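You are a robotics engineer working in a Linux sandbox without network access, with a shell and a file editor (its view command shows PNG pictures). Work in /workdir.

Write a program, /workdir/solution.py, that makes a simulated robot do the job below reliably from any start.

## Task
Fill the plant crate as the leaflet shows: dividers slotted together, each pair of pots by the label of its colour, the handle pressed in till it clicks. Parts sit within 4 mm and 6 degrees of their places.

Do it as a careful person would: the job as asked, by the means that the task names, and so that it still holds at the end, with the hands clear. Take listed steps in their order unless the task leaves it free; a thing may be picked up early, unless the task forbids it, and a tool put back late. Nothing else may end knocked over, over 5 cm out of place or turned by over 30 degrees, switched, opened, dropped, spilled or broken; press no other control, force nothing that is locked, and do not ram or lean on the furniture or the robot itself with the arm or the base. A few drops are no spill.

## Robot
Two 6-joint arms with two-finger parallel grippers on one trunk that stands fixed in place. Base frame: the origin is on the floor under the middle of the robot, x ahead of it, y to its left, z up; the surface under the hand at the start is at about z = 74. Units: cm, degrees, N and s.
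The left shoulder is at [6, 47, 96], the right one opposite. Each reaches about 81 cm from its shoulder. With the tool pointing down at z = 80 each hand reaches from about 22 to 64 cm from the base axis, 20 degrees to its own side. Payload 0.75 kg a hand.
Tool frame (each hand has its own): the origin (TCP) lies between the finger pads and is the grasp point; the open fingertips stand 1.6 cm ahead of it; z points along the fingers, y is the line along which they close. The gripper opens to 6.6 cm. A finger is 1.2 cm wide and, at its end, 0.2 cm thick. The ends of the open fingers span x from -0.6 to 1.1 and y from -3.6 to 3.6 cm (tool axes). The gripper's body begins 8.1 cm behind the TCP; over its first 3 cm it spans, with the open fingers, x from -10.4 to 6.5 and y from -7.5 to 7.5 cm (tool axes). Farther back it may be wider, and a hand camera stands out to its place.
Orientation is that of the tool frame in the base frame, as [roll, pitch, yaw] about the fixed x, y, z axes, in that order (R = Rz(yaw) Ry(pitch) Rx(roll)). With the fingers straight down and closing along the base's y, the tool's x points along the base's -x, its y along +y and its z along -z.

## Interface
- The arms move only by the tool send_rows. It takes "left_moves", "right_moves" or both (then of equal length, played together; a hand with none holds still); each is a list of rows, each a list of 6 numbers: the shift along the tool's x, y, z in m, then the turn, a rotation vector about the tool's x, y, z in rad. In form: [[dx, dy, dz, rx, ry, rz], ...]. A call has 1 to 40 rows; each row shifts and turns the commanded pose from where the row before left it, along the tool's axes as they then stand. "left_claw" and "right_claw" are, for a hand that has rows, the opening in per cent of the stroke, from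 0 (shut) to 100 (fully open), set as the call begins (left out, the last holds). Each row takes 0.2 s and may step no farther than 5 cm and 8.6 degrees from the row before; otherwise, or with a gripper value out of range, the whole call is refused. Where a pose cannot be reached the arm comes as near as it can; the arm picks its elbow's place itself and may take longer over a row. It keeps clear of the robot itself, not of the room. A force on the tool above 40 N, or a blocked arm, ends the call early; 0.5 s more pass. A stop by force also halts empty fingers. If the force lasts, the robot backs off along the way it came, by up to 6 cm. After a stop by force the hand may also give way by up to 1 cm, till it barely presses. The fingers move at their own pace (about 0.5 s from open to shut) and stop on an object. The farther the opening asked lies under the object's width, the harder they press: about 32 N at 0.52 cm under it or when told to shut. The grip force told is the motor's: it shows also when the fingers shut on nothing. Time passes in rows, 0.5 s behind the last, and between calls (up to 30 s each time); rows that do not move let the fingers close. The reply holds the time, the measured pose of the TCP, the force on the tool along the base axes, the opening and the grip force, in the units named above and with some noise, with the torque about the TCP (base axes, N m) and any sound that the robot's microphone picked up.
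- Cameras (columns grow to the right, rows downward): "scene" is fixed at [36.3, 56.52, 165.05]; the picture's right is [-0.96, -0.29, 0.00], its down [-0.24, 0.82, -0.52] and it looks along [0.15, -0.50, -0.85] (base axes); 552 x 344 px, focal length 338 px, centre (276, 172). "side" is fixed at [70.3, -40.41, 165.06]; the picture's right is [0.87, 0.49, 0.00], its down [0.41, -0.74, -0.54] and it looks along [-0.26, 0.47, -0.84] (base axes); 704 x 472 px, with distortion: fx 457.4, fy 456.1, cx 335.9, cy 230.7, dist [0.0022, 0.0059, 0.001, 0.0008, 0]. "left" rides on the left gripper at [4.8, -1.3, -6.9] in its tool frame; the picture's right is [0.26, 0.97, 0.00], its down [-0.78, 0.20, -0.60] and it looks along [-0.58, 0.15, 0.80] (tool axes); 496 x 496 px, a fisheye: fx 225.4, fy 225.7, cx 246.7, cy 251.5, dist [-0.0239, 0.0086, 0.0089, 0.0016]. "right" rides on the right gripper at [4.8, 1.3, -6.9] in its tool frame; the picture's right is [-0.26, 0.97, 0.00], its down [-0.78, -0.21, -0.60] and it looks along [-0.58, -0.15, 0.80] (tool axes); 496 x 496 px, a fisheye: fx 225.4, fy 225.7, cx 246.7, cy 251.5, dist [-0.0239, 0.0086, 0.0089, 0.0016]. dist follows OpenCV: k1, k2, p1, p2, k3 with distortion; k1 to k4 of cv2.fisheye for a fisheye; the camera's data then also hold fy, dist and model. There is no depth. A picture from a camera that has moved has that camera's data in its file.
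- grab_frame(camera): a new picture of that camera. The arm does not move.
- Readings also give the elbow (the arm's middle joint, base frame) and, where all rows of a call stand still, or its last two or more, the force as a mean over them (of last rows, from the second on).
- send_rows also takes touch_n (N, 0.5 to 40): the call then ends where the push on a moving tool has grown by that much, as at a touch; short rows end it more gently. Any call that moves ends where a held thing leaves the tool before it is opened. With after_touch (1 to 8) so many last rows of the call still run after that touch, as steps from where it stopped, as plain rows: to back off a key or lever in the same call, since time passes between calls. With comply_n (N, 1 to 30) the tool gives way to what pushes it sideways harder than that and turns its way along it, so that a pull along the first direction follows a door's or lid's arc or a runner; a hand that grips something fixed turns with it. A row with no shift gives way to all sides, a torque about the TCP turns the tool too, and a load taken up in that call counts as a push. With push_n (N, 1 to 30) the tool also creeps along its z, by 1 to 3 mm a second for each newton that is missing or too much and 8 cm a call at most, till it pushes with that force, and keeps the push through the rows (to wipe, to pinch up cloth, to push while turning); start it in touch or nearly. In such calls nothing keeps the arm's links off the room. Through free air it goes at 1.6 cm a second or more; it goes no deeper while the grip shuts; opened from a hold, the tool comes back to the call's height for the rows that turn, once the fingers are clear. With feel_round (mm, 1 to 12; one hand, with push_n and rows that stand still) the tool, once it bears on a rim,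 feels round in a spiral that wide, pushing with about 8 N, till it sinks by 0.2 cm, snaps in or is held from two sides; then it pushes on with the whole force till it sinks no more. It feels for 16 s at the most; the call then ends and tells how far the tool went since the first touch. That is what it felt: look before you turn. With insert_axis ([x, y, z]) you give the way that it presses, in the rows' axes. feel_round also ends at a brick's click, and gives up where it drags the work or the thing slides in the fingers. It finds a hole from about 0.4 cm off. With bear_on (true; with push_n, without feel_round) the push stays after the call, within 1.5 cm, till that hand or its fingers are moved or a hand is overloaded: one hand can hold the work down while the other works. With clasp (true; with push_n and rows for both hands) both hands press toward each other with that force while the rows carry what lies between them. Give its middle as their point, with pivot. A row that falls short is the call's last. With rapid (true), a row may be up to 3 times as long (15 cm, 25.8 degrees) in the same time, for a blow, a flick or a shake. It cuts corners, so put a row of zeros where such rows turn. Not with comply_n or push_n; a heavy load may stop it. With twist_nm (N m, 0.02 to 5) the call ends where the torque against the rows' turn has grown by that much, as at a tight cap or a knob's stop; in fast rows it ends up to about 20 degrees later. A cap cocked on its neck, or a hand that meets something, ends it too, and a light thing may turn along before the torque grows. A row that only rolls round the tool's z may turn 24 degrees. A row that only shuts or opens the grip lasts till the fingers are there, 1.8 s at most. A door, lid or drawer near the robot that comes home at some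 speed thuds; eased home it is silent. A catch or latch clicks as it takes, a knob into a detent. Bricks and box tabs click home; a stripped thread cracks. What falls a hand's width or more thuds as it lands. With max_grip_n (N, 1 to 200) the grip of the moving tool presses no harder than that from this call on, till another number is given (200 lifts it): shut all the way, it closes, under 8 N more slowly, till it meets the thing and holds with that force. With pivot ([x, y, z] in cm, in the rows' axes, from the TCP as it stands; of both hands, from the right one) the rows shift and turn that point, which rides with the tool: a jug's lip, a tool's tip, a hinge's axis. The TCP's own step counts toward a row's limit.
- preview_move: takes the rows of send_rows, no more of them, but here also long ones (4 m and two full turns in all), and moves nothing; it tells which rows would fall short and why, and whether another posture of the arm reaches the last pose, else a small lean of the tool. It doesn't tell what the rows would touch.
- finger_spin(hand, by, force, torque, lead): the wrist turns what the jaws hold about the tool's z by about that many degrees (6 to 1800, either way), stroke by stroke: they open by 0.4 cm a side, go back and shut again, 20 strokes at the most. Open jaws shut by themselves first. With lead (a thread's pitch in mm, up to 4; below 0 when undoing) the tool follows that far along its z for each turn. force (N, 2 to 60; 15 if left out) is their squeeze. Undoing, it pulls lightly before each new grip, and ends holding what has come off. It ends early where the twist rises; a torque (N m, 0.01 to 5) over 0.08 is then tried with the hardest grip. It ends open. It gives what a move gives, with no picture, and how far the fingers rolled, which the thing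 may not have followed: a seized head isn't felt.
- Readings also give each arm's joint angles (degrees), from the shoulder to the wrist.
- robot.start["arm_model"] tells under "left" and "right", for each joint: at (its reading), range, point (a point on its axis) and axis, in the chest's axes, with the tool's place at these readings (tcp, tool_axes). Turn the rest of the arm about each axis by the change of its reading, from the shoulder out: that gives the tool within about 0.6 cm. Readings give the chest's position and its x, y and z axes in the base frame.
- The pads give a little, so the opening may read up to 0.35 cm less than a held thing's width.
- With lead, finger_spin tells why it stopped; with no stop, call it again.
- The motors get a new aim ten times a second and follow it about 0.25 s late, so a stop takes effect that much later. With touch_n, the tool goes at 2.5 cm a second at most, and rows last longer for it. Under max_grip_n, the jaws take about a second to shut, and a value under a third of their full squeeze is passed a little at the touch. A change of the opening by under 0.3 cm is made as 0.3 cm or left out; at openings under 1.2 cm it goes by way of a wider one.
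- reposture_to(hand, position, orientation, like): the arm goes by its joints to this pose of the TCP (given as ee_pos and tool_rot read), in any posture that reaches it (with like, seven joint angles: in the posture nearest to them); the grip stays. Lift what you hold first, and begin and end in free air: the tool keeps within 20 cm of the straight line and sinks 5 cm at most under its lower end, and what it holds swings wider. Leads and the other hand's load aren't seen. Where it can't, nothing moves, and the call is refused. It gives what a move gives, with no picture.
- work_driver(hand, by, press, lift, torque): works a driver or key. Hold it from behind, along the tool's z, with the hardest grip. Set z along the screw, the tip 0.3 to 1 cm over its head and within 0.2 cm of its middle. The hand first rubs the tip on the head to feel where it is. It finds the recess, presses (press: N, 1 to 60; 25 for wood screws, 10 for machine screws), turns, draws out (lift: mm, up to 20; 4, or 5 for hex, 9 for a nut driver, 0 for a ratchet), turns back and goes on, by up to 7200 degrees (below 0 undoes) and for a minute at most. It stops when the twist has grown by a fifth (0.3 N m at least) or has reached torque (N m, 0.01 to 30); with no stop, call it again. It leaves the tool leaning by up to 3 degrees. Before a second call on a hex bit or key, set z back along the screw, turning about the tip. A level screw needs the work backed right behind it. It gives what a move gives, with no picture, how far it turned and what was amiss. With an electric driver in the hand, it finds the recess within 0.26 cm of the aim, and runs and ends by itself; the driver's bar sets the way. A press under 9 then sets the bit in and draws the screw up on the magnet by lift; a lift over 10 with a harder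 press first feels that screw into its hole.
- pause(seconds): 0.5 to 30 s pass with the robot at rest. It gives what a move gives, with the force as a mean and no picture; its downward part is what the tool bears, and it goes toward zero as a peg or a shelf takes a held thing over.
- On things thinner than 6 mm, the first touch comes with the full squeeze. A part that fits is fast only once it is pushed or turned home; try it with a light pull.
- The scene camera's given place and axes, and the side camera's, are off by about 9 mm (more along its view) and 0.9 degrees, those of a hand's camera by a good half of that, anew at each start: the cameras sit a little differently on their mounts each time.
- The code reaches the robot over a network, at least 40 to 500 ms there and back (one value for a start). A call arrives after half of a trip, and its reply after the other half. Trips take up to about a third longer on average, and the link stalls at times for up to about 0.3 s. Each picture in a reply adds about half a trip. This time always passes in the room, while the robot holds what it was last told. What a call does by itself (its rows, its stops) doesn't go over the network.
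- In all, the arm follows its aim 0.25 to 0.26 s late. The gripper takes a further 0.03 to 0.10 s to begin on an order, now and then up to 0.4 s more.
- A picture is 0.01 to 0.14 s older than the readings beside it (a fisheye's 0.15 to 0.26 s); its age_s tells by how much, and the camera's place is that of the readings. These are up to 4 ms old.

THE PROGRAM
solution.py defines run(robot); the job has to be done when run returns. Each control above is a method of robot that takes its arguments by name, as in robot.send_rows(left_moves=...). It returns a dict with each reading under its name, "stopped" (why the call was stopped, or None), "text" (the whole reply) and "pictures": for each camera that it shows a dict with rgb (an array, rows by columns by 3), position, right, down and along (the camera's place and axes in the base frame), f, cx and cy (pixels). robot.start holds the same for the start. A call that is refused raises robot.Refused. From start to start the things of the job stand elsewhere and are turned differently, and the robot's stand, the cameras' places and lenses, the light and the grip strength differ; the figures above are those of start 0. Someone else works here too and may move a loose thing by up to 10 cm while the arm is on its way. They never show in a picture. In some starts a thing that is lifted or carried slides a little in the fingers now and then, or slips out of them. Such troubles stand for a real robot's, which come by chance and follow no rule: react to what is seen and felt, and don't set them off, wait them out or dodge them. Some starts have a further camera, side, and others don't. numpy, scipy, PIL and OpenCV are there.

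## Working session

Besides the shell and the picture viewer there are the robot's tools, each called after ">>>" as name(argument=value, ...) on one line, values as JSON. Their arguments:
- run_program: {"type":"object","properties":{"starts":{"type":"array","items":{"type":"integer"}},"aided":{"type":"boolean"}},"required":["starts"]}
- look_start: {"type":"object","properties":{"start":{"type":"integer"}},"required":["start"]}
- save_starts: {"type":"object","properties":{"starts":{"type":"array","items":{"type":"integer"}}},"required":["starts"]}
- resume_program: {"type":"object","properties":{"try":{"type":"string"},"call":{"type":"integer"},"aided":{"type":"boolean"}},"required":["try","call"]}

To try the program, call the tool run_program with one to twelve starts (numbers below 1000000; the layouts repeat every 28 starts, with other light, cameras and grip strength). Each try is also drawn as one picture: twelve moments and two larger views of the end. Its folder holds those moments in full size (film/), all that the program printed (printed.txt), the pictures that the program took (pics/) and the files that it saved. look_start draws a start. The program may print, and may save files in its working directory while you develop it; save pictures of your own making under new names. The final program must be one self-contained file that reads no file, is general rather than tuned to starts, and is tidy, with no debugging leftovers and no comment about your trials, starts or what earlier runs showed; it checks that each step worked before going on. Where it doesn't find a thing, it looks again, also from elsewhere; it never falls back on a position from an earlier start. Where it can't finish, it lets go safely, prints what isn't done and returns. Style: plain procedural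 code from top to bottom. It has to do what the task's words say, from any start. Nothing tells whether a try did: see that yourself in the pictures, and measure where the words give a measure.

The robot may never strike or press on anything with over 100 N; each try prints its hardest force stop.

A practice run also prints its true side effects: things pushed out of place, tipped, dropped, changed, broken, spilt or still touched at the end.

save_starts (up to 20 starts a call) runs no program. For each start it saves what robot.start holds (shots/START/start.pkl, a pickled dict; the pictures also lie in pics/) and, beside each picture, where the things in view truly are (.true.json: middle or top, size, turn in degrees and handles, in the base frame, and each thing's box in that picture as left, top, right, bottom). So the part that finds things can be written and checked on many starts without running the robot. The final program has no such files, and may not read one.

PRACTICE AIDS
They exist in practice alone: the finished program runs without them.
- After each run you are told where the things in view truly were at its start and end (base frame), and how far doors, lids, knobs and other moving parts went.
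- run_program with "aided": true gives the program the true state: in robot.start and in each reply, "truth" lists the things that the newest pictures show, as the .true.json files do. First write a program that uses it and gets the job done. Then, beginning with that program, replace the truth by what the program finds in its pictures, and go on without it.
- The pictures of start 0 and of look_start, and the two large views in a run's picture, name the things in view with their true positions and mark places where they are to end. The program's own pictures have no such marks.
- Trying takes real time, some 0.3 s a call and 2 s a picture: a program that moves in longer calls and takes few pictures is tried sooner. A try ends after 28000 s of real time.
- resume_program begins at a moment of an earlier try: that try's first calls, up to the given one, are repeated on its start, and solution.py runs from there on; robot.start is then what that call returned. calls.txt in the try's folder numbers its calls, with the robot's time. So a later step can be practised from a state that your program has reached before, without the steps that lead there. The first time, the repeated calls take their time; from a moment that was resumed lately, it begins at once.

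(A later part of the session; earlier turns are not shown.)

>>> run_program(starts=[0,3,21], aided=true)

```text
start 0: the program crashed; ended at 223 s after 138 calls; force stops 0; side effects: crate short is still touched; picture: runs/019_start0/film.png
truly, at the start (base frame, cm): short divider middle [44.5, 33.3, 76.8], turned -90.0 degrees; short divider middle [48.5, 33.3, 76.8], turned -90.0 degrees; long divider middle [52.5, 33.3, 76.8], turned -90.0 degrees; potted purple pup middle [58.3, -21.3, 78.3], turned 169.0 degrees; potted purple pup middle [38.8, -33.4, 78.3], turned -112.0 degrees; purple label middle [36.5, 25.8, 79.8], turned -90.0 degrees; potted green pup middle [35.6, 2.8, 78.3], turned 161.0 degrees; potted green pup middle [52.1, -30.1, 78.3], turned -109.0 degrees; green label middle [36.5, 40.8, 79.8], turned -90.0 degrees; potted yellow pup middle [34.3, -11.2, 78.3], turned -84.0 degrees; potted yellow pup middle [48.0, -14.1, 78.3], turned 111.0 degrees; yellow label middle [36.5, 33.3, 79.8], turned -90.0 degrees; crate handle middle [60.3, 33.3, 82.4], turned -90.0 degrees; blue potting board middle [47.5, 4.8, 76.1], turned -90.0 degrees; plant crate middle [52.0, 4.8, 77.1], turned -90.0 degrees
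truly, at the end (base frame, cm): short divider middle [38.6, -0.7, 80.4], turned 1.0 degrees; short divider middle [48.5, 33.3, 76.8], turned -90.0 degrees; long divider middle [52.5, 33.3, 76.8], turned -90.0 degrees; potted purple pup middle [58.3, -21.3, 78.3], turned 170.0 degrees; potted purple pup middle [38.8, -33.4, 78.3], turned -112.0 degrees; purple label middle [36.5, 25.8, 79.8], turned -90.0 degrees; potted green pup middle [43.5, -22.1, 78.3], turned 134.0 degrees; potted green pup middle [52.1, -30.1, 78.3], turned -109.0 degrees; green label middle [36.5, 40.8, 79.8], turned -90.0 degrees; potted yellow pup middle [35.8, -17.3, 78.3], turned -90.0 degrees; potted yellow pup middle [48.0, -14.1, 78.3], turned 111.0 degrees; yellow label middle [36.5, 33.3, 79.8], turned -90.0 degrees; crate handle middle [60.3, 33.3, 82.4], turned -90.0 degrees; plant crate middle [38.4, 2.6, 77.1], turned -90.0 degrees; blue potting board middle [47.5, 4.8, 76.1], turned -90.0 degrees

   hover [4.6 1.4 3.4 3.8 1.4 5.9] grip [-15.5   0.3  29.5]
  look 64 l:board 80/100 l:crate 196/210 l:first 66/71
   hover [-0.6  0.   5.1 -0.5  0.   5.2] grip [-15.5   0.4  29.9]
   lined up 11 3.07 [-1.5 -1.3  4.4 -1.3 -1.3  8.2]
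   sunk [ 1.8 -0.7 -1.4  2.7 -0.6  1.8]
  look 80 l:board 83/109 l:crate 214/219 l:first 68/74 r:board 61/65 r:crate 155/186 r:first 114/171
   hover [ 1.7 -1.1  6.1  2.8 -1.1  6.7] grip [-15.3   0.3  29.5]
   lined up 11 1.8 [-1.9 -2.3  8.  -1.5 -2.2 13.2]
   sunk [ 1.6 -1.6 -1.3  2.5 -1.6  3.4]
  look 96 l:board 87/115 l:crate 221/224 l:first 68/73 r:board 61/65 r:crate 158/186 r:first 111/169
   hover [ 0.7 -1.3  7.7  1.5 -1.3  9.2] grip [-14.9   0.3  30. ]
   lined up 3 0.44 [-2.2 -1.3  7.1 -2.  -1.3 10.1]
   sunk [ 1.3 -0.9 -0.6  2.  -0.9  2. ]
  look 103 l:board 90/116 l:crate 218/221 l:first 68/73 r:board 58/65 r:crate 153/182 r:first 113/169
   hover [ 1.  -1.4  5.9  2.1 -1.4  7. ] grip [-14.6   0.3  30.2]
   lined up 1 0.66 [-1.6 -1.3  5.6 -1.6 -1.2  7.7]
   sunk [ 1.6 -1.3 -0.2  1.9 -1.3  1.7]
  look 108 l:board 89/116 l:crate 217/222 l:first 67/73 r:board 62/66 r:crate 149/180 r:first 113/169
   hover [ 1.7 -1.6  6.2  2.1 -1.6  6.7] grip [-14.4   0.2  30.3]
   lined up 11 1.86 [-2.5 -1.4  7.7 -1.8 -1.4 11.3]
   sunk [ 1.9 -0.8 -0.1  2.4 -0.8  3.2]
  look 124 l:board 98/126 l:crate 219/222 l:first 68/73 r:board 59/66 r:crate 150/181 r:first 118/170
   hover [ 2.3 -1.4  5.5  3.1 -1.3  8.6] grip [-14.3   0.2  30.6]
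   lined up 11 2.34 [-1.7 -1.6  8.4 -1.3 -1.5 15. ]
   sunk [ 1.9 -1.4 -1.7  2.6 -1.2  4.2]
Traceback (most recent call last):
  File "solution.py", line 1433, in run
    for k in range(10): stage(job,k)
                        ~~~~~^^^^^^^
  File "solution.py", line 1423, in stage
    if k==2: fit_divider(job,'first short divider',short_seat(-3.3),short_grasp,6.7)
             ~~~~~~~~~~~^^^^^^^^^^^^^^^^^^^^^^^^^^^^^^^^^^^^^^^^^^^^^^^^^^^^^^^^^^^^
  File "solution.py", line 1306, in fit_divider
    enter(job, name, seat, RIM - FLOOR, grasp_at, 10, feet, (0.03, 0.05), 0.35, 2.4)
    ~~~~~^^^^^^^^^^^^^^^^^^^^^^^^^^^^^^^^^^^^^^^^^^^^^^^^^^^^^^^^^^^^^^^^^^^^^^^^^^^
  File "solution.py", line 1300, in enter
    raise Trouble(name + " not entered")
<run_path>.Trouble: first short divider not entered

start 3: the program ran to its end; ended at 644 s after 448 calls; force stops 6, the hardest at 53 N; side effects: crate handle is still touched; picture: runs/019_start3/film.png
truly, at the start (base frame, cm): short divider middle [49.5, 28.3, 76.8], turned -90.0 degrees; short divider middle [53.5, 28.3, 76.8], turned -90.0 degrees; long divider middle [57.5, 28.3, 76.8], turned -90.0 degrees; potted purple pup middle [56.5, -28.7, 78.3], turned -90.0 degrees; potted purple pup middle [62.9, -42.1, 78.3], turned -112.0 degrees; purple label middle [41.5, 20.8, 79.8], turned -90.0 degrees; potted green pup middle [51.1, -38.3, 78.3], turned -12.0 degrees; potted green pup middle [64.3, -29.1, 78.3], turned -67.0 degrees; green label middle [41.5, 35.8, 79.8], turned -90.0 degrees; potted yellow pup middle [41.5, -32.5, 78.3], turned 58.0 degrees; potted yellow pup middle [40.2, -20.9, 78.3], turned -131.0 degrees; yellow label middle [41.5, 28.3, 79.8], turned -90.0 degrees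; crate handle middle [65.3, 28.3, 82.4], turned -90.0 degrees; blue potting board middle [52.5, -0.2, 76.1], turned -90.0 degrees; plant crate middle [57.0, -0.2, 77.1], turned -90.0 degrees
truly, at the end (base frame, cm): short divider middle [42.0, -5.6, 77.1], turned -1.0 degrees; short divider middle [42.0, -1.1, 76.0], turned -28.0 degrees; long divider middle [41.4, -2.2, 80.0], turned -84.0 degrees; potted purple pup middle [38.8, 4.4, 78.9], turned -56.0 degrees; potted purple pup middle [46.4, 4.8, 79.1], turned -34.0 degrees; purple label middle [49.0, 4.1, 80.1], turned -91.0 degrees; potted green pup middle [37.8, -2.3, 78.9], turned 19.0 degrees; potted green pup middle [45.1, -2.9, 79.3], turned -46.0 degrees; green label middle [48.9, -2.5, 80.1], turned -91.0 degrees; potted yellow pup middle [37.5, -9.8, 79.6], turned 105.0 degrees; potted yellow pup middle [45.3, -9.6, 79.0], turned -137.0 degrees; yellow label middle [49.0, -9.4, 80.1], turned -91.0 degrees; crate handle middle [46.3, 3.0, 80.1], turned -78.0 degrees; plant crate middle [42.0, -2.4, 77.1], turned -91.0 degrees; blue potting board middle [49.1, -3.5, 76.1], turned -89.0 degrees
09/151 l:label 49/70
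checkpoint 380
  look 382 l:board 12/14 l:crate 71/96 l:label 64/96 r:board 176/236 r:crate 116/139 r:label 96/137
   hover [-0.6  5.8  2.3 -0.6  5.8  2.1] grip [16.4  0.  82.5]
  look 384 l:board 12/12 l:crate 80/101 l:label 70/98
   hover [-1.1  0.7  8.4 -1.1  0.7  8.3] grip [18.   0.1 82.2]
   lined up 11 1.62 [ 2.4 -2.4 14.8  2.4 -2.4 14.9]
   sunk [-1.1  0.2 -5.2 -1.1  0.2 -5.3]
checkpoint 397
   down [ 0.2  -0.75 -5.55  0.19 -0.75 -5.47]
  look 402 l:board 23/23 l:crate 86/133 l:label 68/122 r:board 173/238 r:crate 115/135 r:label 95/132
label 3 seated [-0.32 -0.28 -4.91  1.72 -2.7   0.12]
STAGE 7 done at None checkpoint 402
  look 404 l:board 176/220 l:crate 87/100 l:label 113/126
   grasp miss [ 1.35  0.1   2.45 -0.16 -0.49 -0.07]
   gap 0.19
  look 408 l:board 131/178 l:label 54/73
checkpoint 411
  look 413 l:board 59/60 l:crate 118/148 l:label 77/102 r:board 138/196 r:crate 118/136 r:label 107/137
   hover [1.2 3.  4.9 1.3 3.  4.9] grip [18.9 -0.3 86.4]
   lined up 1 0.6 [ 1.  -1.   5.3  1.1 -1.   5.3]
   sunk [-1.4 -0.2 -4.6 -1.3 -0.2 -4.7]
checkpoint 415
   down [ 1.05 -1.34 -6.09  1.08 -1.34 -6.05]
  look 420 l:board 68/70 l:crate 153/213 l:label 75/121 r:board 162/226 r:crate 116/133 r:label 67/124
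label 1 seated [-0.4  -0.12 -4.38  1.44 -2.66 -0.13]
STAGE 8 done at None checkpoint 420
  look 422 l:board 130/191 l:handl 143/172
   grasp miss [-0.8  -0.97 -1.64 -0.17  0.29 -0.09]
   gap 1.65
  look 427 l:board 91/129 l:handl 85/105
  STOP 429 stopped in row 7 (left hand): the force on the tool passed its limit at 40 N (the readings are from after the stop); the commanded pose is now the measured one
checkpoint 430
  look 432 l:board 103/192 l:handl 40/113 r:board 168/210 r:crate 120/139 r:handl 126/178
   hover [186.8 206.6   3.4 212.4 208.9 -18.2] grip [-20.2 -28.9 122.2]
  look 436 l:board 66/180 l:crate 119/146 l:handl 8/136
   hover [27.5 22.2  9.  22.1 22.3  4.7] grip [-20.2 -28.9 122.2]
  look 438 l:board 74/151 l:crate 121/191 l:handl 13/132
   hover [ 1.5 -0.5  7.1  1.8 -0.5 10.5] grip [-20.2 -28.9 122.2]
   lined up 5 0.91 [ 0.7 -1.7  3.3  0.9 -1.7  6.9]
   sunk [ 0.9 -0.4 -5.9  0.7 -0.4 -4.8]
checkpoint 444
   down [ 3.28  1.53 -2.87  6.09  1.55 -1.66] [0.8, -0.8, 2.2]
   down [  4.46   1.37 -15.4    8.33   1.41 -13.31] [-10.1, 17.8, -2.2]
   down [  6.63   4.06 -37.02  14.49   4.19 -36.45] [-1.4, 6.2, 0.9]
   down [  9.17   3.91 -54.76  17.14   4.05 -52.96] [-6.0, 14.7, 2.3]
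STAGE 9 done at 643.7 checkpoint 448

start 21: the program crashed; ended at 631 s after 465 calls; force stops 0; side effects: crate label is still touched; picture: runs/019_start21/film.png
truly, at the start (base frame, cm): short divider middle [39.5, 28.3, 76.8], turned -90.0 degrees; short divider middle [43.5, 28.3, 76.8], turned -90.0 degrees; long divider middle [47.5, 28.3, 76.8], turned -90.0 degrees; potted purple pup middle [47.2, -37.5, 78.3], turned -51.0 degrees; potted purple pup middle [28.7, -30.5, 78.3], turned 93.0 degrees; purple label middle [31.5, 20.8, 79.8], turned -90.0 degrees; potted green pup middle [28.6, -2.1, 78.3], turned -116.0 degrees; potted green pup middle [57.4, -31.8, 78.3], turned -50.0 degrees; green label middle [31.5, 35.8, 79.8], turned -90.0 degrees; potted yellow pup middle [39.4, -32.3, 78.3], turned -118.0 degrees; potted yellow pup middle [30.6, -9.4, 78.3], turned 113.0 degrees; yellow label middle [31.5, 28.3, 79.8], turned -90.0 degrees; crate handle middle [55.3, 28.3, 82.4], turned -90.0 degrees; blue potting board middle [42.5, -0.2, 76.1], turned -90.0 degrees; plant crate middle [47.0, -0.2, 77.1], turned -90.0 degrees
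truly, at the end (base frame, cm): short divider middle [38.1, -2.2, 77.1], turned 0.0 degrees; short divider middle [38.1, 4.4, 77.1], turned 0.0 degrees; long divider middle [38.1, 1.1, 77.1], turned -90.0 degrees; potted purple pup middle [41.5, 7.7, 78.9], turned -8.0 degrees; potted purple pup middle [34.8, 7.7, 78.9], turned 119.0 degrees; purple label middle [31.5, 20.8, 79.8], turned -90.0 degrees; potted green pup middle [35.0, 1.4, 78.9], turned -120.0 degrees; potted green pup middle [41.3, 1.2, 78.9], turned -12.0 degrees; green label middle [45.3, 1.3, 83.7], turned -91.0 degrees; potted yellow pup middle [34.7, -5.2, 78.9], turned -86.0 degrees; potted yellow pup middle [41.4, -5.2, 78.9], turned 106.0 degrees; yellow label middle [45.0, -5.5, 80.1], turned -90.0 degrees; crate handle middle [55.8, 28.2, 82.3], turned -90.0 degrees; blue potting board middle [42.5, -0.2, 76.1], turned -90.0 degrees; plant crate middle [38.1, 1.2, 77.1], turned -90.0 degrees; crate leaflet middle [76.0, -1.7, 87.3], turned -83.0 degrees
 r:crate 107/131 r:label 103/142
   hover [-2.8 -1.5 -0.1 -2.7 -1.5 -0.1] grip [18.4  0.1 86.1]
  look 388 l:board 30/30 l:crate 171/174 l:label 93/108
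   hover [-0.5 -1.9  7.5 -0.5 -1.9  7.6] grip [17.9  0.2 86.3]
   lined up 11 11.29 [-0.3 -2.5  5.8 -0.3 -2.5  5.8]
   sunk [-1.8 -2.2 -0.2 -1.7 -2.2 -0.4]
  look 404 l:board 29/29 l:crate 150/153 l:label 100/108 r:board 119/133 r:crate 109/129 r:label 92/142
   hover [-3.2 -4.4  1.3 -3.1 -4.4  1.1] grip [18.2  0.2 86. ]
   lined up 11 6.76 [-0.3 -2.8  5.2 -0.2 -2.8  4.8]
   sunk [-1.1 -3.4  0.6 -0.9 -3.3  0.1]
  look 420 l:board 29/29 l:crate 144/146 l:label 102/108 r:board 120/133 r:crate 117/136 r:label 108/141
   hover [-2.3 -5.   1.5 -2.2 -5.   1.1] grip [18.6 -0.  85.6]
  look 422 l:board 30/30 l:crate 147/150 l:label 99/109
   hover [-2.9  0.8  0.9 -2.8  0.8  0.7] grip [20.1 -0.2 85.4]
  look 425 l:board 31/31 l:crate 179/182 l:label 98/109
   hover [-1.4 -4.2  8.8 -1.4 -4.2  8.8] grip [19.6 -0.1 85.5]
   lined up 11 0.87 [ 0.5 -0.8  3.2  0.5 -0.8  3.3]
   sunk [-0.5  0.5 -0.2 -0.6  0.5 -0.2]
  look 440 l:board 31/31 l:crate 178/182 l:label 89/108 r:board 119/132 r:crate 116/139 r:label 102/142
   hover [ 1.7 -2.6  8.8  1.7 -2.6  9.1] grip [18.7  0.  85.4]
   lined up 7 0.85 [ 0.3 -0.3  0.4  0.3 -0.3  0.7]
   sunk [ 0.4 -0.4 -0.1  0.4 -0.4  0.2]
  look 451 l:board 32/32 l:crate 188/191 l:label 90/108 r:board 119/132 r:crate 113/142 r:label 111/144
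   hover [ 1.6 -3.6 10.6  1.5 -3.6 11.1] grip [18.6  0.1 85.5]
   lined up 11 4.6 [3.1 0.2 3.8 3.1 0.2 4.3]
   sunk [2.6 0.4 0.3 2.6 0.4 0.8]
Traceback (most recent call last):
  File "solution.py", line 1433, in run
    for k in range(10): stage(job,k)
                        ~~~~~^^^^^^^
  File "solution.py", line 1428, in stage
    if k in(6,7,8): c=['yellow','green','purple'][k-6]; fit_label(job,job.labels[c],c)
                                                        ~~~~~~~~~^^^^^^^^^^^^^^^^^^^^^
  File "solution.py", line 1318, in fit_label
    enter(job, name, seat, LABEL_DEPTH, label_grasp, 16, feet, (0.025, 0.025), 0.25, 2.4)
    ~~~~~^^^^^^^^^^^^^^^^^^^^^^^^^^^^^^^^^^^^^^^^^^^^^^^^^^^^^^^^^^^^^^^^^^^^^^^^^^^^^^^^
  File "solution.py", line 1300, in enter
    raise Trouble(name + " not entered")
<run_path>.Trouble: label 3 not entered
```

```bash
cd /workdir; grep -v "pot?" runs/019_start3/printed.txt | sed -n 12,200p | cut -c1-150 | sed 's/  */ /g' | awk '!/look/ || /first|secon|long/' | head -120
```

```text
pot 5 [-12.4 -20.69 0. ] 1.0 [ 0. 0. 90.]
pot 6 [-11.13 -32.24 0.02] 1.0 [ 0. 0. 94.]
STAGE 0 done at None checkpoint 18
 gap 1.04
crate at [-0.04 0.34 0. 0. -0. 0.07]
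STAGE 1 done at None checkpoint 28
 look 30 l:board 85/123 l:crate 144/173 l:first 174/193
 grasp miss [-1.94 -2.21 -1.23 -0.19 0.21 -0.19]
 gap 0.31
 look 33 l:board 36/63 l:first 40/46
checkpoint 36
 look 38 l:board 85/102 l:crate 180/184 l:first 51/55 r:board 94/98 r:crate 125/149 r:first 96/148
 hover [ 3.1 -3. 12. 3.6 -3. 11.9] grip [-14.7 0.2 29. ]
 look 42 l:board 77/92 l:crate 147/155 l:first 51/52
 hover [0.5 0.3 4.9 0.7 0.3 7.8] grip [-14.8 0.1 28.8]
 lined up 10 0.45 [-1.4 -0.3 4.8 -1.5 -0.3 6. ]
 sunk [-0. -0. -2.2 0.1 -0. -1.7]
checkpoint 53
 look 55 l:board 55/64 l:crate 132/136 l:first 26/50
 hover [-6.9 -2.3 23. -2.7 -2.2 25.1] grip [-15.9 -0.2 29.2]
 look 59 l:board 56/59 l:crate 86/109 l:first 13/46
 hover [-3. -1.2 6. 0.3 -1.2 6.8] grip [-15.9 -0.2 29.2]
 lined up 11 2.14 [-1.4 -1.6 5.7 0. -1.6 6.6]
 sunk [-1.7 -1.7 5.1 -0.1 -1.7 6. ]
 KEY 73 left hand out of reach, approached as far as the arm can row 1 (row 1: the arm is stretched; short by 0.0 cm and 4.0 degrees)
 look 76 l:board 20/20 l:crate 95/116 l:first 81/136 r:board 61/64 r:crate 141/164 r:first 42/125
first short divider seated [-0.78 0.88 0.83 -0.08 -0.57 -0.58]
STAGE 2 done at None checkpoint 76
 look 78 l:board 80/129 l:crate 74/77 l:secon 170/193
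 look 83 l:board 76/123 l:crate 69/73 l:secon 167/193
 grasp miss [ 5.04 -1.14 2.61 -0.17 -1.09 -0.1 ]
 gap 0.31
 look 90 l:board 35/54 l:secon 11/55
checkpoint 93
 look 95 l:board 109/129 l:crate 139/148 l:secon 17/71 r:board 166/185 r:crate 145/172 r:secon 50/129
 hover [ 3.2 -10.2 19.1 3.8 -10.2 20.7] grip [-16.5 6.4 22.5]
 look 97 l:board 81/98 l:crate 99/110 l:secon 18/60
 hover [ 1.6 -1.4 7.5 2.3 -1.4 7.9] grip [-16.5 6.4 22.5]
 lined up 11 3.7 [-3.1 -0.1 8.9 -3.1 -0.1 7.4]
 sunk [-4.8 -1.7 7.5 -4.7 -1.7 6.5]
 look 113 l:board 83/97 l:crate 134/145 l:secon 19/69 r:board 173/204 r:crate 130/168 r:secon 64/130
 hover [-7.3 -1.8 12.9 -8.2 -1.4 2.7] grip [-14.9 6.5 28. ]
 look 115 l:board 88/102 l:crate 114/126 l:secon 29/67
 hover [-0.7 2.1 6.8 -0.8 2.1 9.3] grip [-13.6 6.7 27.5]
 lined up 11 1.47 [-4.7 -0.9 13.9 -4.5 -0.9 14.1]
 sunk [ 0.3 0.7 -2.4 0.7 0.7 -4.4]
checkpoint 128
 look 130 l:board 71/81 l:crate 74/81 l:secon 22/57
 hover [-1.9 -1.3 11.6 -1.6 -1.3 12.9] grip [-13.3 6.4 27.9]
 look 136 l:board 69/79 l:crate 74/80 l:secon 21/56
 hover [-2.5 -1.1 10.6 -2. -1.1 12.6] grip [-12.8 6.4 27.9]
 lined up 11 2.52 [-4.2 -1. 12.5 -3.7 -0.8 6.2]
 sunk [ -4.2 1.2 -2.9 -2.8 1.5 -11.6]
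 KEY 150 left hand out of reach, approached as far as the arm can row 1 (row 1: the arm can't take that pose from this posture; short by 0.0 cm and 3
 look 153 l:board 50/65 l:crate 89/101 l:secon 117/178 r:board 151/190 r:crate 156/207 r:secon 27/117
second short divider seated [ 0.42 -2.4 -0.1 1.28 0.03 1.16]
STAGE 3 done at None checkpoint 153
 look 155 l:board 109/171 l:long 270/271
 grasp miss [-1.93 -0.63 -0.16 -0.17 0.07 0.01]
 gap 0.31
 look 158 l:board 56/75 l:long 47/54
checkpoint 161
 look 163 l:board 21/28 l:crate 142/157 l:long 55/56 r:board 196/250 r:crate 157/207 r:long 178/230
 hover [ 0.7 3.6 12.6 0.8 3.6 12.3] grip [-46. 0.2 39. ]
 look 165 l:board 12/19 l:crate 135/154 l:long 52/58
 hover [ 2.1 -1.2 6.4 2.5 -1.1 8.6] grip [-45.9 0.2 39. ]
 lined up 6 0.42 [ 1.3 -1.4 5.3 1.2 -1.3 8.1]
 sunk [ 0.9 0.9 -0.3 1.5 0.9 0.8]
 look 175 l:board 11/20 l:crate 131/157 l:long 48/58 r:board 189/237 r:crate 162/206 r:long 187/233
 hover [ 3.2 -0.5 6.8 4.4 -0.2 16.4] grip [-46.9 0.6 36.5]
 look 177 l:board 12/19 l:crate 134/155 l:long 54/58
 hover [-2.2 1.3 6.9 -3.2 1.3 7.6] grip [-45.9 0.6 36.3]
 lined up 7 0.71 [ 1. -1.6 5.4 1. -1.6 7.9]
 sunk [-0.8 2.1 -7.6 -0.1 2.1 -8.9]
checkpoint 185
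 look 187 l:board 5/9 l:crate 117/133 l:long 51/54
 hover [ 0.7 -1. 15.1 1.9 -0.9 17.5] grip [-46.5 0.3 36.2]
 look 193 l:board 4/8 l:crate 112/123 l:long 44/54
 hover [ 1.1 -0.8 9.3 1.1 -0.8 9.3] grip [-44.8 0.6 35.6]
 lined up 11 1.0 [ 2.3 -3. 6.5 3.1 -2.7 17.5]
 STOP 205 stopped in row 6 (left hand): the force on the tool passed its limit at 43 N (the readings are from after the stop); the commanded pose is 
 sunk [ 2. -3.3 3.1 3.7 -3. 13.7]
 look 209 l:board 24/34 l:crate 182/206 l:long 50/234 r:board 190/226 r:crate 173/216 r:long 37/161
long divider seated [0. 0. 0. 0. 0. 0.]
STAGE 4 done at None checkpoint 209
 grasp miss [ 0.2 1.01 0.88 0. -0.21 0.09]
 gap 4.41
 hover [ 7.9 -0.9 24. ] grip [24.5 -0. 44.2]
 hover [ 3.7 0.1 15.6] grip [24.5 -0. 44.2]
 hover [-2.7 0.4 -3.7] grip [24.5 -0. 44.2]
 lined up 3 0.73 [-2. -0.3 -5.1]
 sunk [-2.1 -0.1 -3.1]
pot 1 seated [0. 0. 0. 0. 0. 0.]
checkpoint 239
 grasp miss [-1.73 1.15 -0.31 0.17 0.25 0.13]
 gap 4.43
 hover [ 6.1 -3.6 29.1] grip [13.4 -0.3 43.8]
 hover [1.6 0.3 3.4] grip [13.4 -0.3 43.8]
 lined up 0 0.71 [1.6 0.3 3.4]
 sunk [2. 0.3 3.5]
pot 3 seated [0. 0. 0. 0. 0. 0.]
checkpoint 256
 grasp miss [-0.51 -0.78 -0.74 -0.05 0.1 -0.05]
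 gap 4.41
 hover [ 2.5 0.5 19. ] grip [13.3 0. 44.1]
 hover [ 3.1 -0.9 6.4] grip [13.3 0. 44.1]
 lined up 2 0.7 [1.8 0.5 6.8]
 sunk [-1.2 0.6 0.1]
pot 2 seated [0. 0. 0. 0. 0. 0.]
checkpoint 275
 grasp miss [-2.05 -0.29 -0.69 0.04 0.12 -0.05]
 gap 4.42
 hover [ 5.3 -3.7 26.5] grip [ 8.7 -0.4 43.6]
 STOP 288 stopped in row 4 (right hand): the force on the tool passed its limit at 40 N (the readings are from after the stop); the commanded pose is
 hover [ 7.2 -1.9 27.1] grip [10. -0.3 41. ]
 STOP 291 stopped in row 3 (right hand): the force on the tool passed its limit at 40 N (the readings are from after the stop); the commanded pose is
 hover [ 7.8 -1.1 27.7] grip [11.1 -0.5 38.2]
 STOP 293 stopped in row 6 (right hand): the force on the tool passed its limit at 53 N (the readings are from after the stop); the commanded pose is
 lined up 11 2.21 [3.4 1.7 8.3]
 STOP 306 stopped in row 3 (right hand): the force on the tool passed its limit at 40 N (the readings are from after the stop); the commanded pose is
```

```bash
cd /workdir; grep -v "pot?" runs/019_start21/printed.txt | grep -v "look\|^checkp" | sed -n 10,110p | cut -c1-150 | sed 's/  */ /g'; head -3 runs/019_start0/printed.txt
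```

```text
pot 4 [-11.9 -9.15 0.02] 1.0 [ 0. 0. 73.]
pot 5 [-13.74 -30.34 0. ] 1.0 [11. 0. 0.]
pot 6 [ 14.93 -31.65 0. ] 1.0 [ 0. 91. 0.]
STAGE 0 done at None checkpoint 18
 grasp miss [ 0.42 1.86 1.26 0.32 -0.14 0.11]
 gap 4.44
 grasp miss [-0.17 -0.38 2.49 -0.01 -0.15 0.1 ]
 gap 4.43
 gap 1.07
crate at [ 0.39 0.06 -0. -0. -0. 0.25]
STAGE 1 done at None checkpoint 54
 grasp miss [-0.72 -2.43 0.19 -0.04 -0.26 -0.37]
 gap 0.31
 hover [ 0.4 0.2 9. -0.7 0.2 9.4] grip [-12.1 0.3 28.7]
 lined up 2 0.94 [-2.8 -0.9 9.2 -2.6 -0.9 10.6]
 sunk [ 1.4 1.7 -8.8 1.7 1.7 -9.3]
 hover [0.2 1.8 2.9 0.5 1.8 1.8] grip [-9.9 0.2 28.6]
 lined up 11 2.9 [-0.6 0.8 0.8 0.1 0.8 0.2]
 sunk [-0.8 0.7 0.8 0.2 0.7 0.2]
first short divider seated [-0.79 0.12 0.41 -0.13 -0.31 -0.22]
STAGE 2 done at None checkpoint 86
 grasp miss [-1.38 -2.27 0.64 0.11 0.17 -0.58]
 gap 0.31
 hover [ 2.8 0.5 10.3 1. 0.5 11.7] grip [-12.7 0.3 28.8]
 lined up 1 0.75 [-2.9 -1.8 10.6 -3.3 -1.7 13.2]
 sunk [ 1.8 1.4 -5.7 1.6 1.4 -5.6]
 hover [-0.4 2.2 5.2 0.3 2.2 4.2] grip [-10. 0.2 28.5]
 lined up 9 0.27 [-1.4 -1. 4.2 -1.7 -1. 4.9]
 sunk [ 0.4 -0.5 0.4 -0.2 -0.5 0.6]
second short divider seated [-1.3 0.51 0.34 -0.09 -0.28 -0.21]
STAGE 3 done at None checkpoint 114
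 grasp miss [-1.47 -2.38 0.19 0.08 -0.11 -0.71]
 gap 0.31
 hover [ 2.7 4.2 13.7 -0.7 4.2 12.4] grip [-42.4 -0.4 37.5]
 hover [ 0.3 -2.6 4.4 -0.1 -2.6 5.1] grip [-42.4 -0.5 37.8]
 lined up 11 1.21 [ 0.7 -0.6 4.9 0.6 -0.6 6.5]
 sunk [-1. 1.6 -1.9 -1.8 1.6 -2.2]
 hover [-1.1 1.2 4.5 -1.3 1.3 9.1] grip [-41.4 -0.4 38. ]
 hover [-1. 1.2 7.3 -0.4 1.3 12.1] grip [-41.1 0. 37.1]
 hover [0. 1.3 3.4 0.7 1.3 5.4] grip [-41.9 0.3 36.6]
 lined up 1 0.86 [ 1.8 -1.3 3.4 1.9 -1.3 7. ]
 sunk [ 1.8 -1.2 2.3 2.1 -1.2 5.5]
long divider seated [ 0.68 -0.06 0.4 -0.03 -0.07 0.01]
STAGE 4 done at None checkpoint 151
 grasp miss [ 2.06 0.43 2.08 0.24 -0.28 -0.18]
 gap 4.41
 hover [-1.3 1. 1.3] grip [18.8 -0.7 45.9]
 lined up 1 0.69 [ 0.3 -0.5 2.5]
 sunk [-0.6 -0.9 1.1]
pot 1 seated [ 0.47 -0.56 0.07 -0. 0.01 0. ]
 grasp miss [ 0.66 0.72 0.48 -0.06 -0.12 0.02]
 gap 4.43
 hover [-0.7 0.1 0.2] grip [10.5 -0.3 46.4]
 hover [ 0.2 -0.7 6.6] grip [10.7 -0.3 46.3]
 lined up 3 0.99 [1.8 0.2 7.9]
 sunk [-1.1 -0.7 0.5]
pot 5 seated [-0.39 -0.56 0.07 -0.04 0.01 0. ]
 grasp miss [ 0.16 0.91 0.66 -0.05 -0.37 -0.1 ]
 gap 4.42
 hover [ 0.4 -1.1 4.2] grip [ 9.8 -0.4 48.2]
 lined up 2 0.27 [0.5 0.2 1.9]
 sunk [0.1 0.5 0.2]
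pot 6 seated [-1.02 0.43 0.13 -0.07 0.03 0. ]
 grasp miss [-0.05 1.8 2.58 0.49 0. -0.11]
 gap 4.43
 hover [-0.1 0.4 4.2] grip [10.9 -0.6 48.9]
 lined up 2 0.58 [2.2 0.5 5.1]
 sunk [1.8 0. 0.4]
pot 2 seated [ 1.67 1.51 0.13 -0.03 0.05 0. ]
 grasp miss [ 0.49 -0.1 1.41 0.06 -0.14 -0.08]
 gap 4.44
 hover [-0.3 -0.3 5.1] grip [ 9.3 -0.3 47.8]
 lined up 1 0.79 [3. 0.2 6.8]
 sunk [2. 0.8 0.3]
pot 4 seated [ 0.1 1.52 0.1 -0.07 0.06 0. ]
 grasp miss [ 0.39 -0.6 0.02 -0.17 -0.23 -0.5 ]
 gap 4.43
 hover [-0.7 -0.7 5.5] grip [ 8.7 -0.4 46.7]
 lined up 1 0.71 [2.8 0.6 6.3]
 sunk [1.3 0.3 0.2]
pot 3 seated [-0.5 1.2 0.05 -0.02 0.03 0. ]
STAGE 5 done at None checkpoint 244
 grasp miss [ 1.04 -0.86 1.26 0.25 -0.14 -0.09]
 gap 0.18
 hover [0.7 4.8 0.8 0.7 4.8 0.5] grip [29.7 -0.4 84.6]
 hover [3.5 0.2 6.5 3.5 0.2 6.5] grip [30.2 -0.3 84.5]
 lined up 11 4.7 [ 1.4 -2.7 17.1 1.4 -2.7 17.1]
 sunk [-3.3 1.2 1.4 -3.2 1.2 1.1]
 hover [-6.1 0.4 4. -6.1 0.4 3.8] grip [29.6 -0.2 84.6]
 hover [-2.7 -1.7 5.3 -2.7 -1.7 5.3] grip [30.2 -0.1 84.4]
 lined up 9 0.81 [ 2.2 -2.6 13.3 2.1 -2.6 13.4]
 sunk [ 0.3 -0.8 5.8 0.3 -0.8 5.8]
 hover [ 2.4 -4.5 15.4 2.4 -4.4 15.7] grip [29. -0. 84.5]
 hover [ 0.2 -1.4 7.7 0.2 -1.4 7.9] grip [27.9 0.2 84.8]
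 lined up 11 5.66 [ 8.6 -9.3 75.8 8.5 -9.3 76.5]
 KEY 306 left hand out of reach, approached as far as the arm can row 3 (row 3: the arm is stretched; short by 2.0 cm and 2.0 degrees)
 sunk [ 3.4 -4.6 37.7 3.4 -4.6 38. ]
 hover [ 8.2 -8.1 51.4 8.1 -8.1 51.9] grip [30. -0.2 83.5]
 hover [-1.9 0.3 3.5 -1.8 0.3 3.4] grip [30. -0.3 83.5]
 lined up 11 5.78 [ 0. 0.4 -0.3 -0. 0.4 -0.1]
 sunk [ 1.3 -0.5 -0.1 1.3 -0.5 0.2]
left cal 0.96 friction [0.2  1.15 0.7  0.2  0.5  0.3 ]
right cal 0.97 friction [0.15 1.2  0.5  0.25 0.25 0.1 ]
locate left 0 0.86
```

```bash
cd /workdir; ls; wc -l src/* dev/*.py; cat mk.sh
```

```text
__pycache__
dev
mk.sh
pics
runs
shots
solution.py
src
start0
    63 src/a_math.py
    72 src/b_shape.py
   106 src/c_parts.py
   200 src/d_fit.py
   220 src/e_arm.py
    50 src/f_find.py
   208 src/g_look.py
   111 src/h_track.py
   115 src/i_handle.py
   226 src/j_task.py
    15 dev/an1.py
    26 dev/an2.py
    29 dev/cal1.py
    41 dev/cal2.py
    18 dev/cal3.py
    45 dev/cal4.py
    38 dev/cal5.py
    57 dev/calmodel.py
    45 dev/cam.py
    26 dev/exp_base.py
    46 dev/harness.py
    26 dev/kin.py
    25 dev/lib.py
    14 dev/mont.py
    19 dev/show.py
     8 dev/t_board.py
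    12 dev/t_hand.py
    20 dev/t_reach.py
    15 dev/t_survey.py
     9 dev/tab.py
    30 dev/x1.py
    15 dev/x2.py
    25 dev/x3.py
    32 dev/x4.py
    38 dev/x5.py
    13 dev/x6.py
     3 dev/x7.py
  2061 total
#!/bin/sh
# mk.sh experiment.py
cd /workdir; cat src/[a-y]_*.py dev/harness.py "$@" > solution.py; python3 -m py_compile solution.py
```

```bash
cd /workdir; cat src/a_math.py src/b_shape.py src/c_parts.py
```

```text
from functools import lru_cache
from types import SimpleNamespace

import numpy as np
import cv2
from scipy.optimize import linear_sum_assignment
from scipy.spatial import ConvexHull
from scipy.spatial.transform import Rotation
from scipy.ndimage import gaussian_filter1d

# ---------------------------------------------------------------- poses (4 x 4, cm)


def turn(x=0.0, y=0.0, z=0.0):
    """Rotation by degrees about the fixed x, y and z axes."""
    return Rotation.from_euler("xyz", [x, y, z], degrees=True).as_matrix()


def pose(place=(0, 0, 0), rotation=None):
    T = np.eye(4)
    T[:3, 3] = place
    if rotation is not None:
        T[:3, :3] = rotation
    return T


def inverse(T):
    return pose(-T[:3, :3].T @ T[:3, 3], T[:3, :3].T)


def carry(T, points):
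    return np.asarray(points, float) @ T[:3, :3].T + T[:3, 3]


def rotvec(R):
    return Rotation.from_matrix(R).as_rotvec()


def nudge(T, step):
    """T shifted by step[:3] and turned about its own origin by step[3:], in the outer axes."""
    return pose(T[:3, 3] + step[:3], Rotation.from_rotvec(step[3:]).as_matrix() @ T[:3, :3])


def raised(T, height):
    return pose(T[:3, 3] + (0, 0, height), T[:3, :3])


def step_between(A, B):
    return np.r_[B[:3, 3] - A[:3, 3], rotvec(B[:3, :3] @ A[:3, :3].T)]


def heading(T):
    return np.degrees(np.arctan2(T[1, 0], T[0, 0]))


def unit(v):
    v = np.asarray(v, float)
    return v / (np.linalg.norm(v, axis=-1, keepdims=True) + 1e-12)


def skew(v):
    return np.array([[0, -v[2], v[1]], [v[2], 0, -v[0]], [-v[1], v[0], 0]])


# ---------------------------------------------------------------- shapes
# A shape has edges, which are looked for in pictures, and convex solids, which hide edges.
# An edge sample is a row: point, tangent, way into the face, colour weights, radius, flare.
# The weighted colour rises on the way in; zero weights take any change of colour.
# With a radius the sample is the outline of a round bar or cone about that point; its sign tells the side.

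ANY = (0, 0, 0)
BRIGHT = (0.6, 0.4, 0)
DARK = (-0.6, -0.4, 0)
WARM = (0.9, 0.2, -0.9)
BLUE = (-1.2, 0, 1.2)
RED = (1.2, -1.2, 0)


def line(a, b, inward=(0, 0, 0), colour=ANY, radius=0.0, spacing=0.4, margin=0.1):
    a, b = np.array(a, float), np.array(b, float)
    length = np.linalg.norm(b - a)
    count = max(1, int(round(length / spacing)))
    free = max(0.0, 1 - 2 * margin / length)
    share = 0.5 + free * ((np.arange(count) + 0.5) / count - 0.5)
    radius = np.broadcast_to(radius, 2)
    rows = np.tile(np.r_[a, unit(b - a), inward, colour, 0.0, np.diff(np.abs(radius)) / length], (count, 1))
    rows[:, :3] += share[:, None] * (b - a)
    rows[:, 12] = np.interp(share, [0, 1], radius)
    return rows


def outline(corners, normal, colour, closed=True, **options):
    """Border of a flat face whose corners run anticlockwise about its normal."""
    corners = np.array(corners, float)
    pairs = list(zip(corners, np.roll(corners, -1, axis=0)))
    return np.vstack([line(a, b, np.cross(normal, b - a), colour, **options)
                      for a, b in pairs[:None if closed else -1]])


def rectangle(x0, x1, y0, y1, z, colour, **options):
    return outline([(x0, y0, z), (x1, y0, z), (x1, y1, z), (x0, y1, z)], (0, 0, 1), colour, **options)


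def circle(x, y, z, radius, colour, count=16):
    angle = np.arange(count) * 2 * np.pi / count
    out = np.c_[np.cos(angle), np.sin(angle), 0 * angle]
    return np.c_[out * radius + (x, y, z), np.cross((0, 0, 1), out), -out,
                 np.tile(colour, (count, 1)), np.zeros((count, 2))]


def bar(a, b, radius, colour, **options):
    radius = np.array(radius, float)
    return np.vstack([line(a, b, colour=colour, radius=side * radius, **options) for side in (1, -1)])


def uprights(x0, x1, y0, y1, z0, z1, **options):
    return np.vstack([line((x, y, z0), (x, y, z1), **options) for x in (x0, x1) for y in (y0, y1)])


def hull(points):
    """A convex solid: its planes and its corners."""
    points = np.array(points, float)
    return np.unique(ConvexHull(points).equations.round(6), axis=0), points


def box(x0, x1, y0, y1, z0, z1):
    return hull([(x, y, z) for x in (x0, x1) for y in (y0, y1) for z in (z0, z1)])


def shape(edges, solids):
    corners = np.vstack([points for _, points in solids] or [np.zeros(3)])
    middle = (corners.min(0) + corners.max(0)) / 2
    return {"edges": np.vstack(edges or [np.zeros((0, 14))]), "solids": solids, "corners": corners,
            "middle": middle, "size": np.linalg.norm(corners - middle, axis=1).max()}

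# ---------------------------------------------------------------- the kit, each part in its own axes
# Board: origin in the middle of its top. Other parts: origin in the middle of their foot.
# x runs across a part, y along it, z up.

BOARD_TOP = 75.2
BOARD_THICKNESS = 1.2
BOARD_BLUE = (120, 145, 175)
RACK_Y = 28.5
RIM = 3.25
FLOOR = 0.6
POT_RIM = 4.43
POT_RADIUS = 2.25
HANDLE_BAR = 12.6
TIP = 1.664
ROWS = {"purple": 6.6, "green": 0.0, "yellow": -6.6}


def board_shape():
    edges, solids = [rectangle(-16, 16, -43, 43, 0, BLUE, spacing=1.5)], []
    blocks = [(-12, -10, 0, 10.5, 2.2)]
    blocks += [(-4.5, 6.5, y, 0.5, 1.3) for y in (-5, 5)] + [(11.8, 14.2, y, 1.2, 3.05) for y in (-11.9, 11.9)]
    for x0, x1, y, half, top in blocks:
        span = (x0, x1, RACK_Y + y - half, RACK_Y + y + half)
        edges += [rectangle(*span, top, BRIGHT), uprights(*span, 0.3, top)]
        solids.append(box(*span, 0, top))
    return shape(edges, solids)


def crate_shape():
    x, y, groove, deep = 6.41, 9.72, 0.26, 0.4
    half = [(-x, -y)]
    for at in (-3.3, 3.3):
        half += [(-x, at - groove), (-x - deep, at - groove), (-x - deep, at + groove), (-x, at + groove)]
    half += [(-x, y), (-groove, y), (-groove, y + deep), (groove, y + deep), (groove, y)]
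    edges = [rectangle(-7.52, 7.52, -10.83, 10.83, RIM, BRIGHT, spacing=0.5),
             outline([(s * a, s * b, RIM) for s in (1, -1) for a, b in half], (0, 0, 1), BRIGHT, spacing=0.5)]
    edges += [rectangle(6.78, 7.16, at - 0.54, at + 0.54, RIM, DARK) for at in ROWS.values()]
    solids = []
    for s in (1, -1):
        socket = (-1.4, 1.4, *sorted((s * 10.84, s * 13.03)))
        edges += [rectangle(*socket, 3.85, BRIGHT), circle(0, s * 11.92, 3.85, 0.35, DARK, 10)]
        solids += [box(*socket, 0, 3.85), box(s * x, s * 7.52, -10.83, 10.83, 0, RIM),
                   box(-7.52, 7.52, s * y, s * 10.83, 0, RIM)]
    return shape(edges, solids)


def plate(corners, thickness, pieces, colour):
    """A flat part from its outline in y and z; pieces are the boxes (y0, y1, z0, z1) that fill it."""
    edges = [outline([(x, y, z) for y, z in corners], (1, 0, 0), colour, spacing=0.25)
             for x in (-thickness / 2, thickness / 2)]
    edges += [line((-thickness / 2, y, z), (thickness / 2, y, z), spacing=0.1, margin=0.05) for y, z in corners]
    return shape(edges, [box(-thickness / 2, thickness / 2, *piece) for piece in pieces])


def divider_shape(half, notches, upward):
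    root, mouth = 1.3, 2.6 * upward
    comb = [(at + side * 0.25, z) for at in notches for side, z in ((-1, mouth), (-1, root), (1, root), (1, mouth))]
    corners = [(-half, mouth)] + comb + [(half, mouth), (half, 2.6 - mouth), (-half, 2.6 - mouth)]
    teeth = np.reshape([-half] + [at + side * 0.25 for at in notches for side in (-1, 1)] + [half], (-1, 2))
    return plate(corners, 0.4, [(-half, half, root, 2.6 - mouth)] + [(*tooth, 0, 2.6) for tooth in teeth], ANY)


def label_shape():
    half = [(0.5, 0), (0.5, 6.22), (2.1, 6.22), (2.1, 8.6)]
    return plate(half + [(-y, z) for y, z in half[::-1]], 0.29, [(-0.5, 0.5, 0, 6.3), (-2.1, 2.1, 6.22, 8.6)], ANY)


def handle_shape():
    edges = [bar((0, -3.7, HANDLE_BAR), (0, 3.7, HANDLE_BAR), 1.0, RED)]
    for s in (1, -1):
        edges += [bar((0, s * 11.9, 0.2), (0, s * 11.9, HANDLE_BAR - 2), 0.29, ANY),
                  bar((0, s * 4.5, HANDLE_BAR), (0, s * 9.9, HANDLE_BAR), 0.29, ANY)]
    return shape(edges, [box(-0.65, 0.65, -4, 4, HANDLE_BAR - 0.65, HANDLE_BAR + 0.65)])


@lru_cache
def pot_shape():
    sole = circle(0, 0, 0, 1.63, WARM, 24)
    sole[:, 6:9] = (0, 0, 1)
    edges = [sole, bar((0, 0, 0.2), (0, 0, 3.38), (1.67, POT_RADIUS), WARM, spacing=0.3),
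             bar((0, 0, 3.38), (0, 0, POT_RIM), POT_RADIUS, WARM, spacing=0.25),
             circle(0, 0, POT_RIM, POT_RADIUS, WARM, 32), circle(0, 0, POT_RIM, 1.98, DARK, 32)]
    clay, plant = ((0, 1.58), (3.4, 2.15), (POT_RIM - 0.05, 2.15)), ((POT_RIM, 1.8), (5.3, 1.9), (6.1, 1.0))
    return shape(edges, [hull([point for z, radius in rings for point in circle(0, 0, z, radius, ANY, 10)[:, :3]])
                         for rings in (clay, plant)])


def finger_edges(gap):
    """The edges of the fingers that their camera sees, in the tool's axes."""
    edges = []
    for s in (1, -1):
        y = s * gap / 2
        edges += [line((0.775, y, TIP), (-0.207, y, TIP), (0, 0, -1), DARK, spacing=0.15, margin=0.15),
                  line((-0.207, y, TIP), (-2.23, y + s * 0.557, -4), (1, 0, 0), DARK, spacing=0.3, margin=0.2),
                  line((0.775, y + s * 0.2, TIP), (1.523, y + s * 1.756, -2), (0, -s, 0), DARK,
                       spacing=0.25, margin=0.2)]
    return shape(edges, [])


def gripper_shape(gap, tool):
    """Solids a little larger than the gripper, whose tool frame is at this pose."""
    slices = ((-0.35, 0.9, 0.35, 1.8), (-1.6, 1.7, 1.9, -2), (-2.4, 2.6, 4.2, -4), (-2.4, 2.6, 4.2, -8.1))
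    pieces = [[(x, s * (gap / 2 + out), z) for x0, x1, thick, z in pair for x in (x0, x1) for out in (-0.05, thick)]
              for s in (1, -1) for pair in (slices[:2], slices[1:])]
    return shape([], [hull(carry(tool, points)) for points in pieces + [box(-10.4, 3, -7.5, 7.5, -14, -7.6)[1]]])
```

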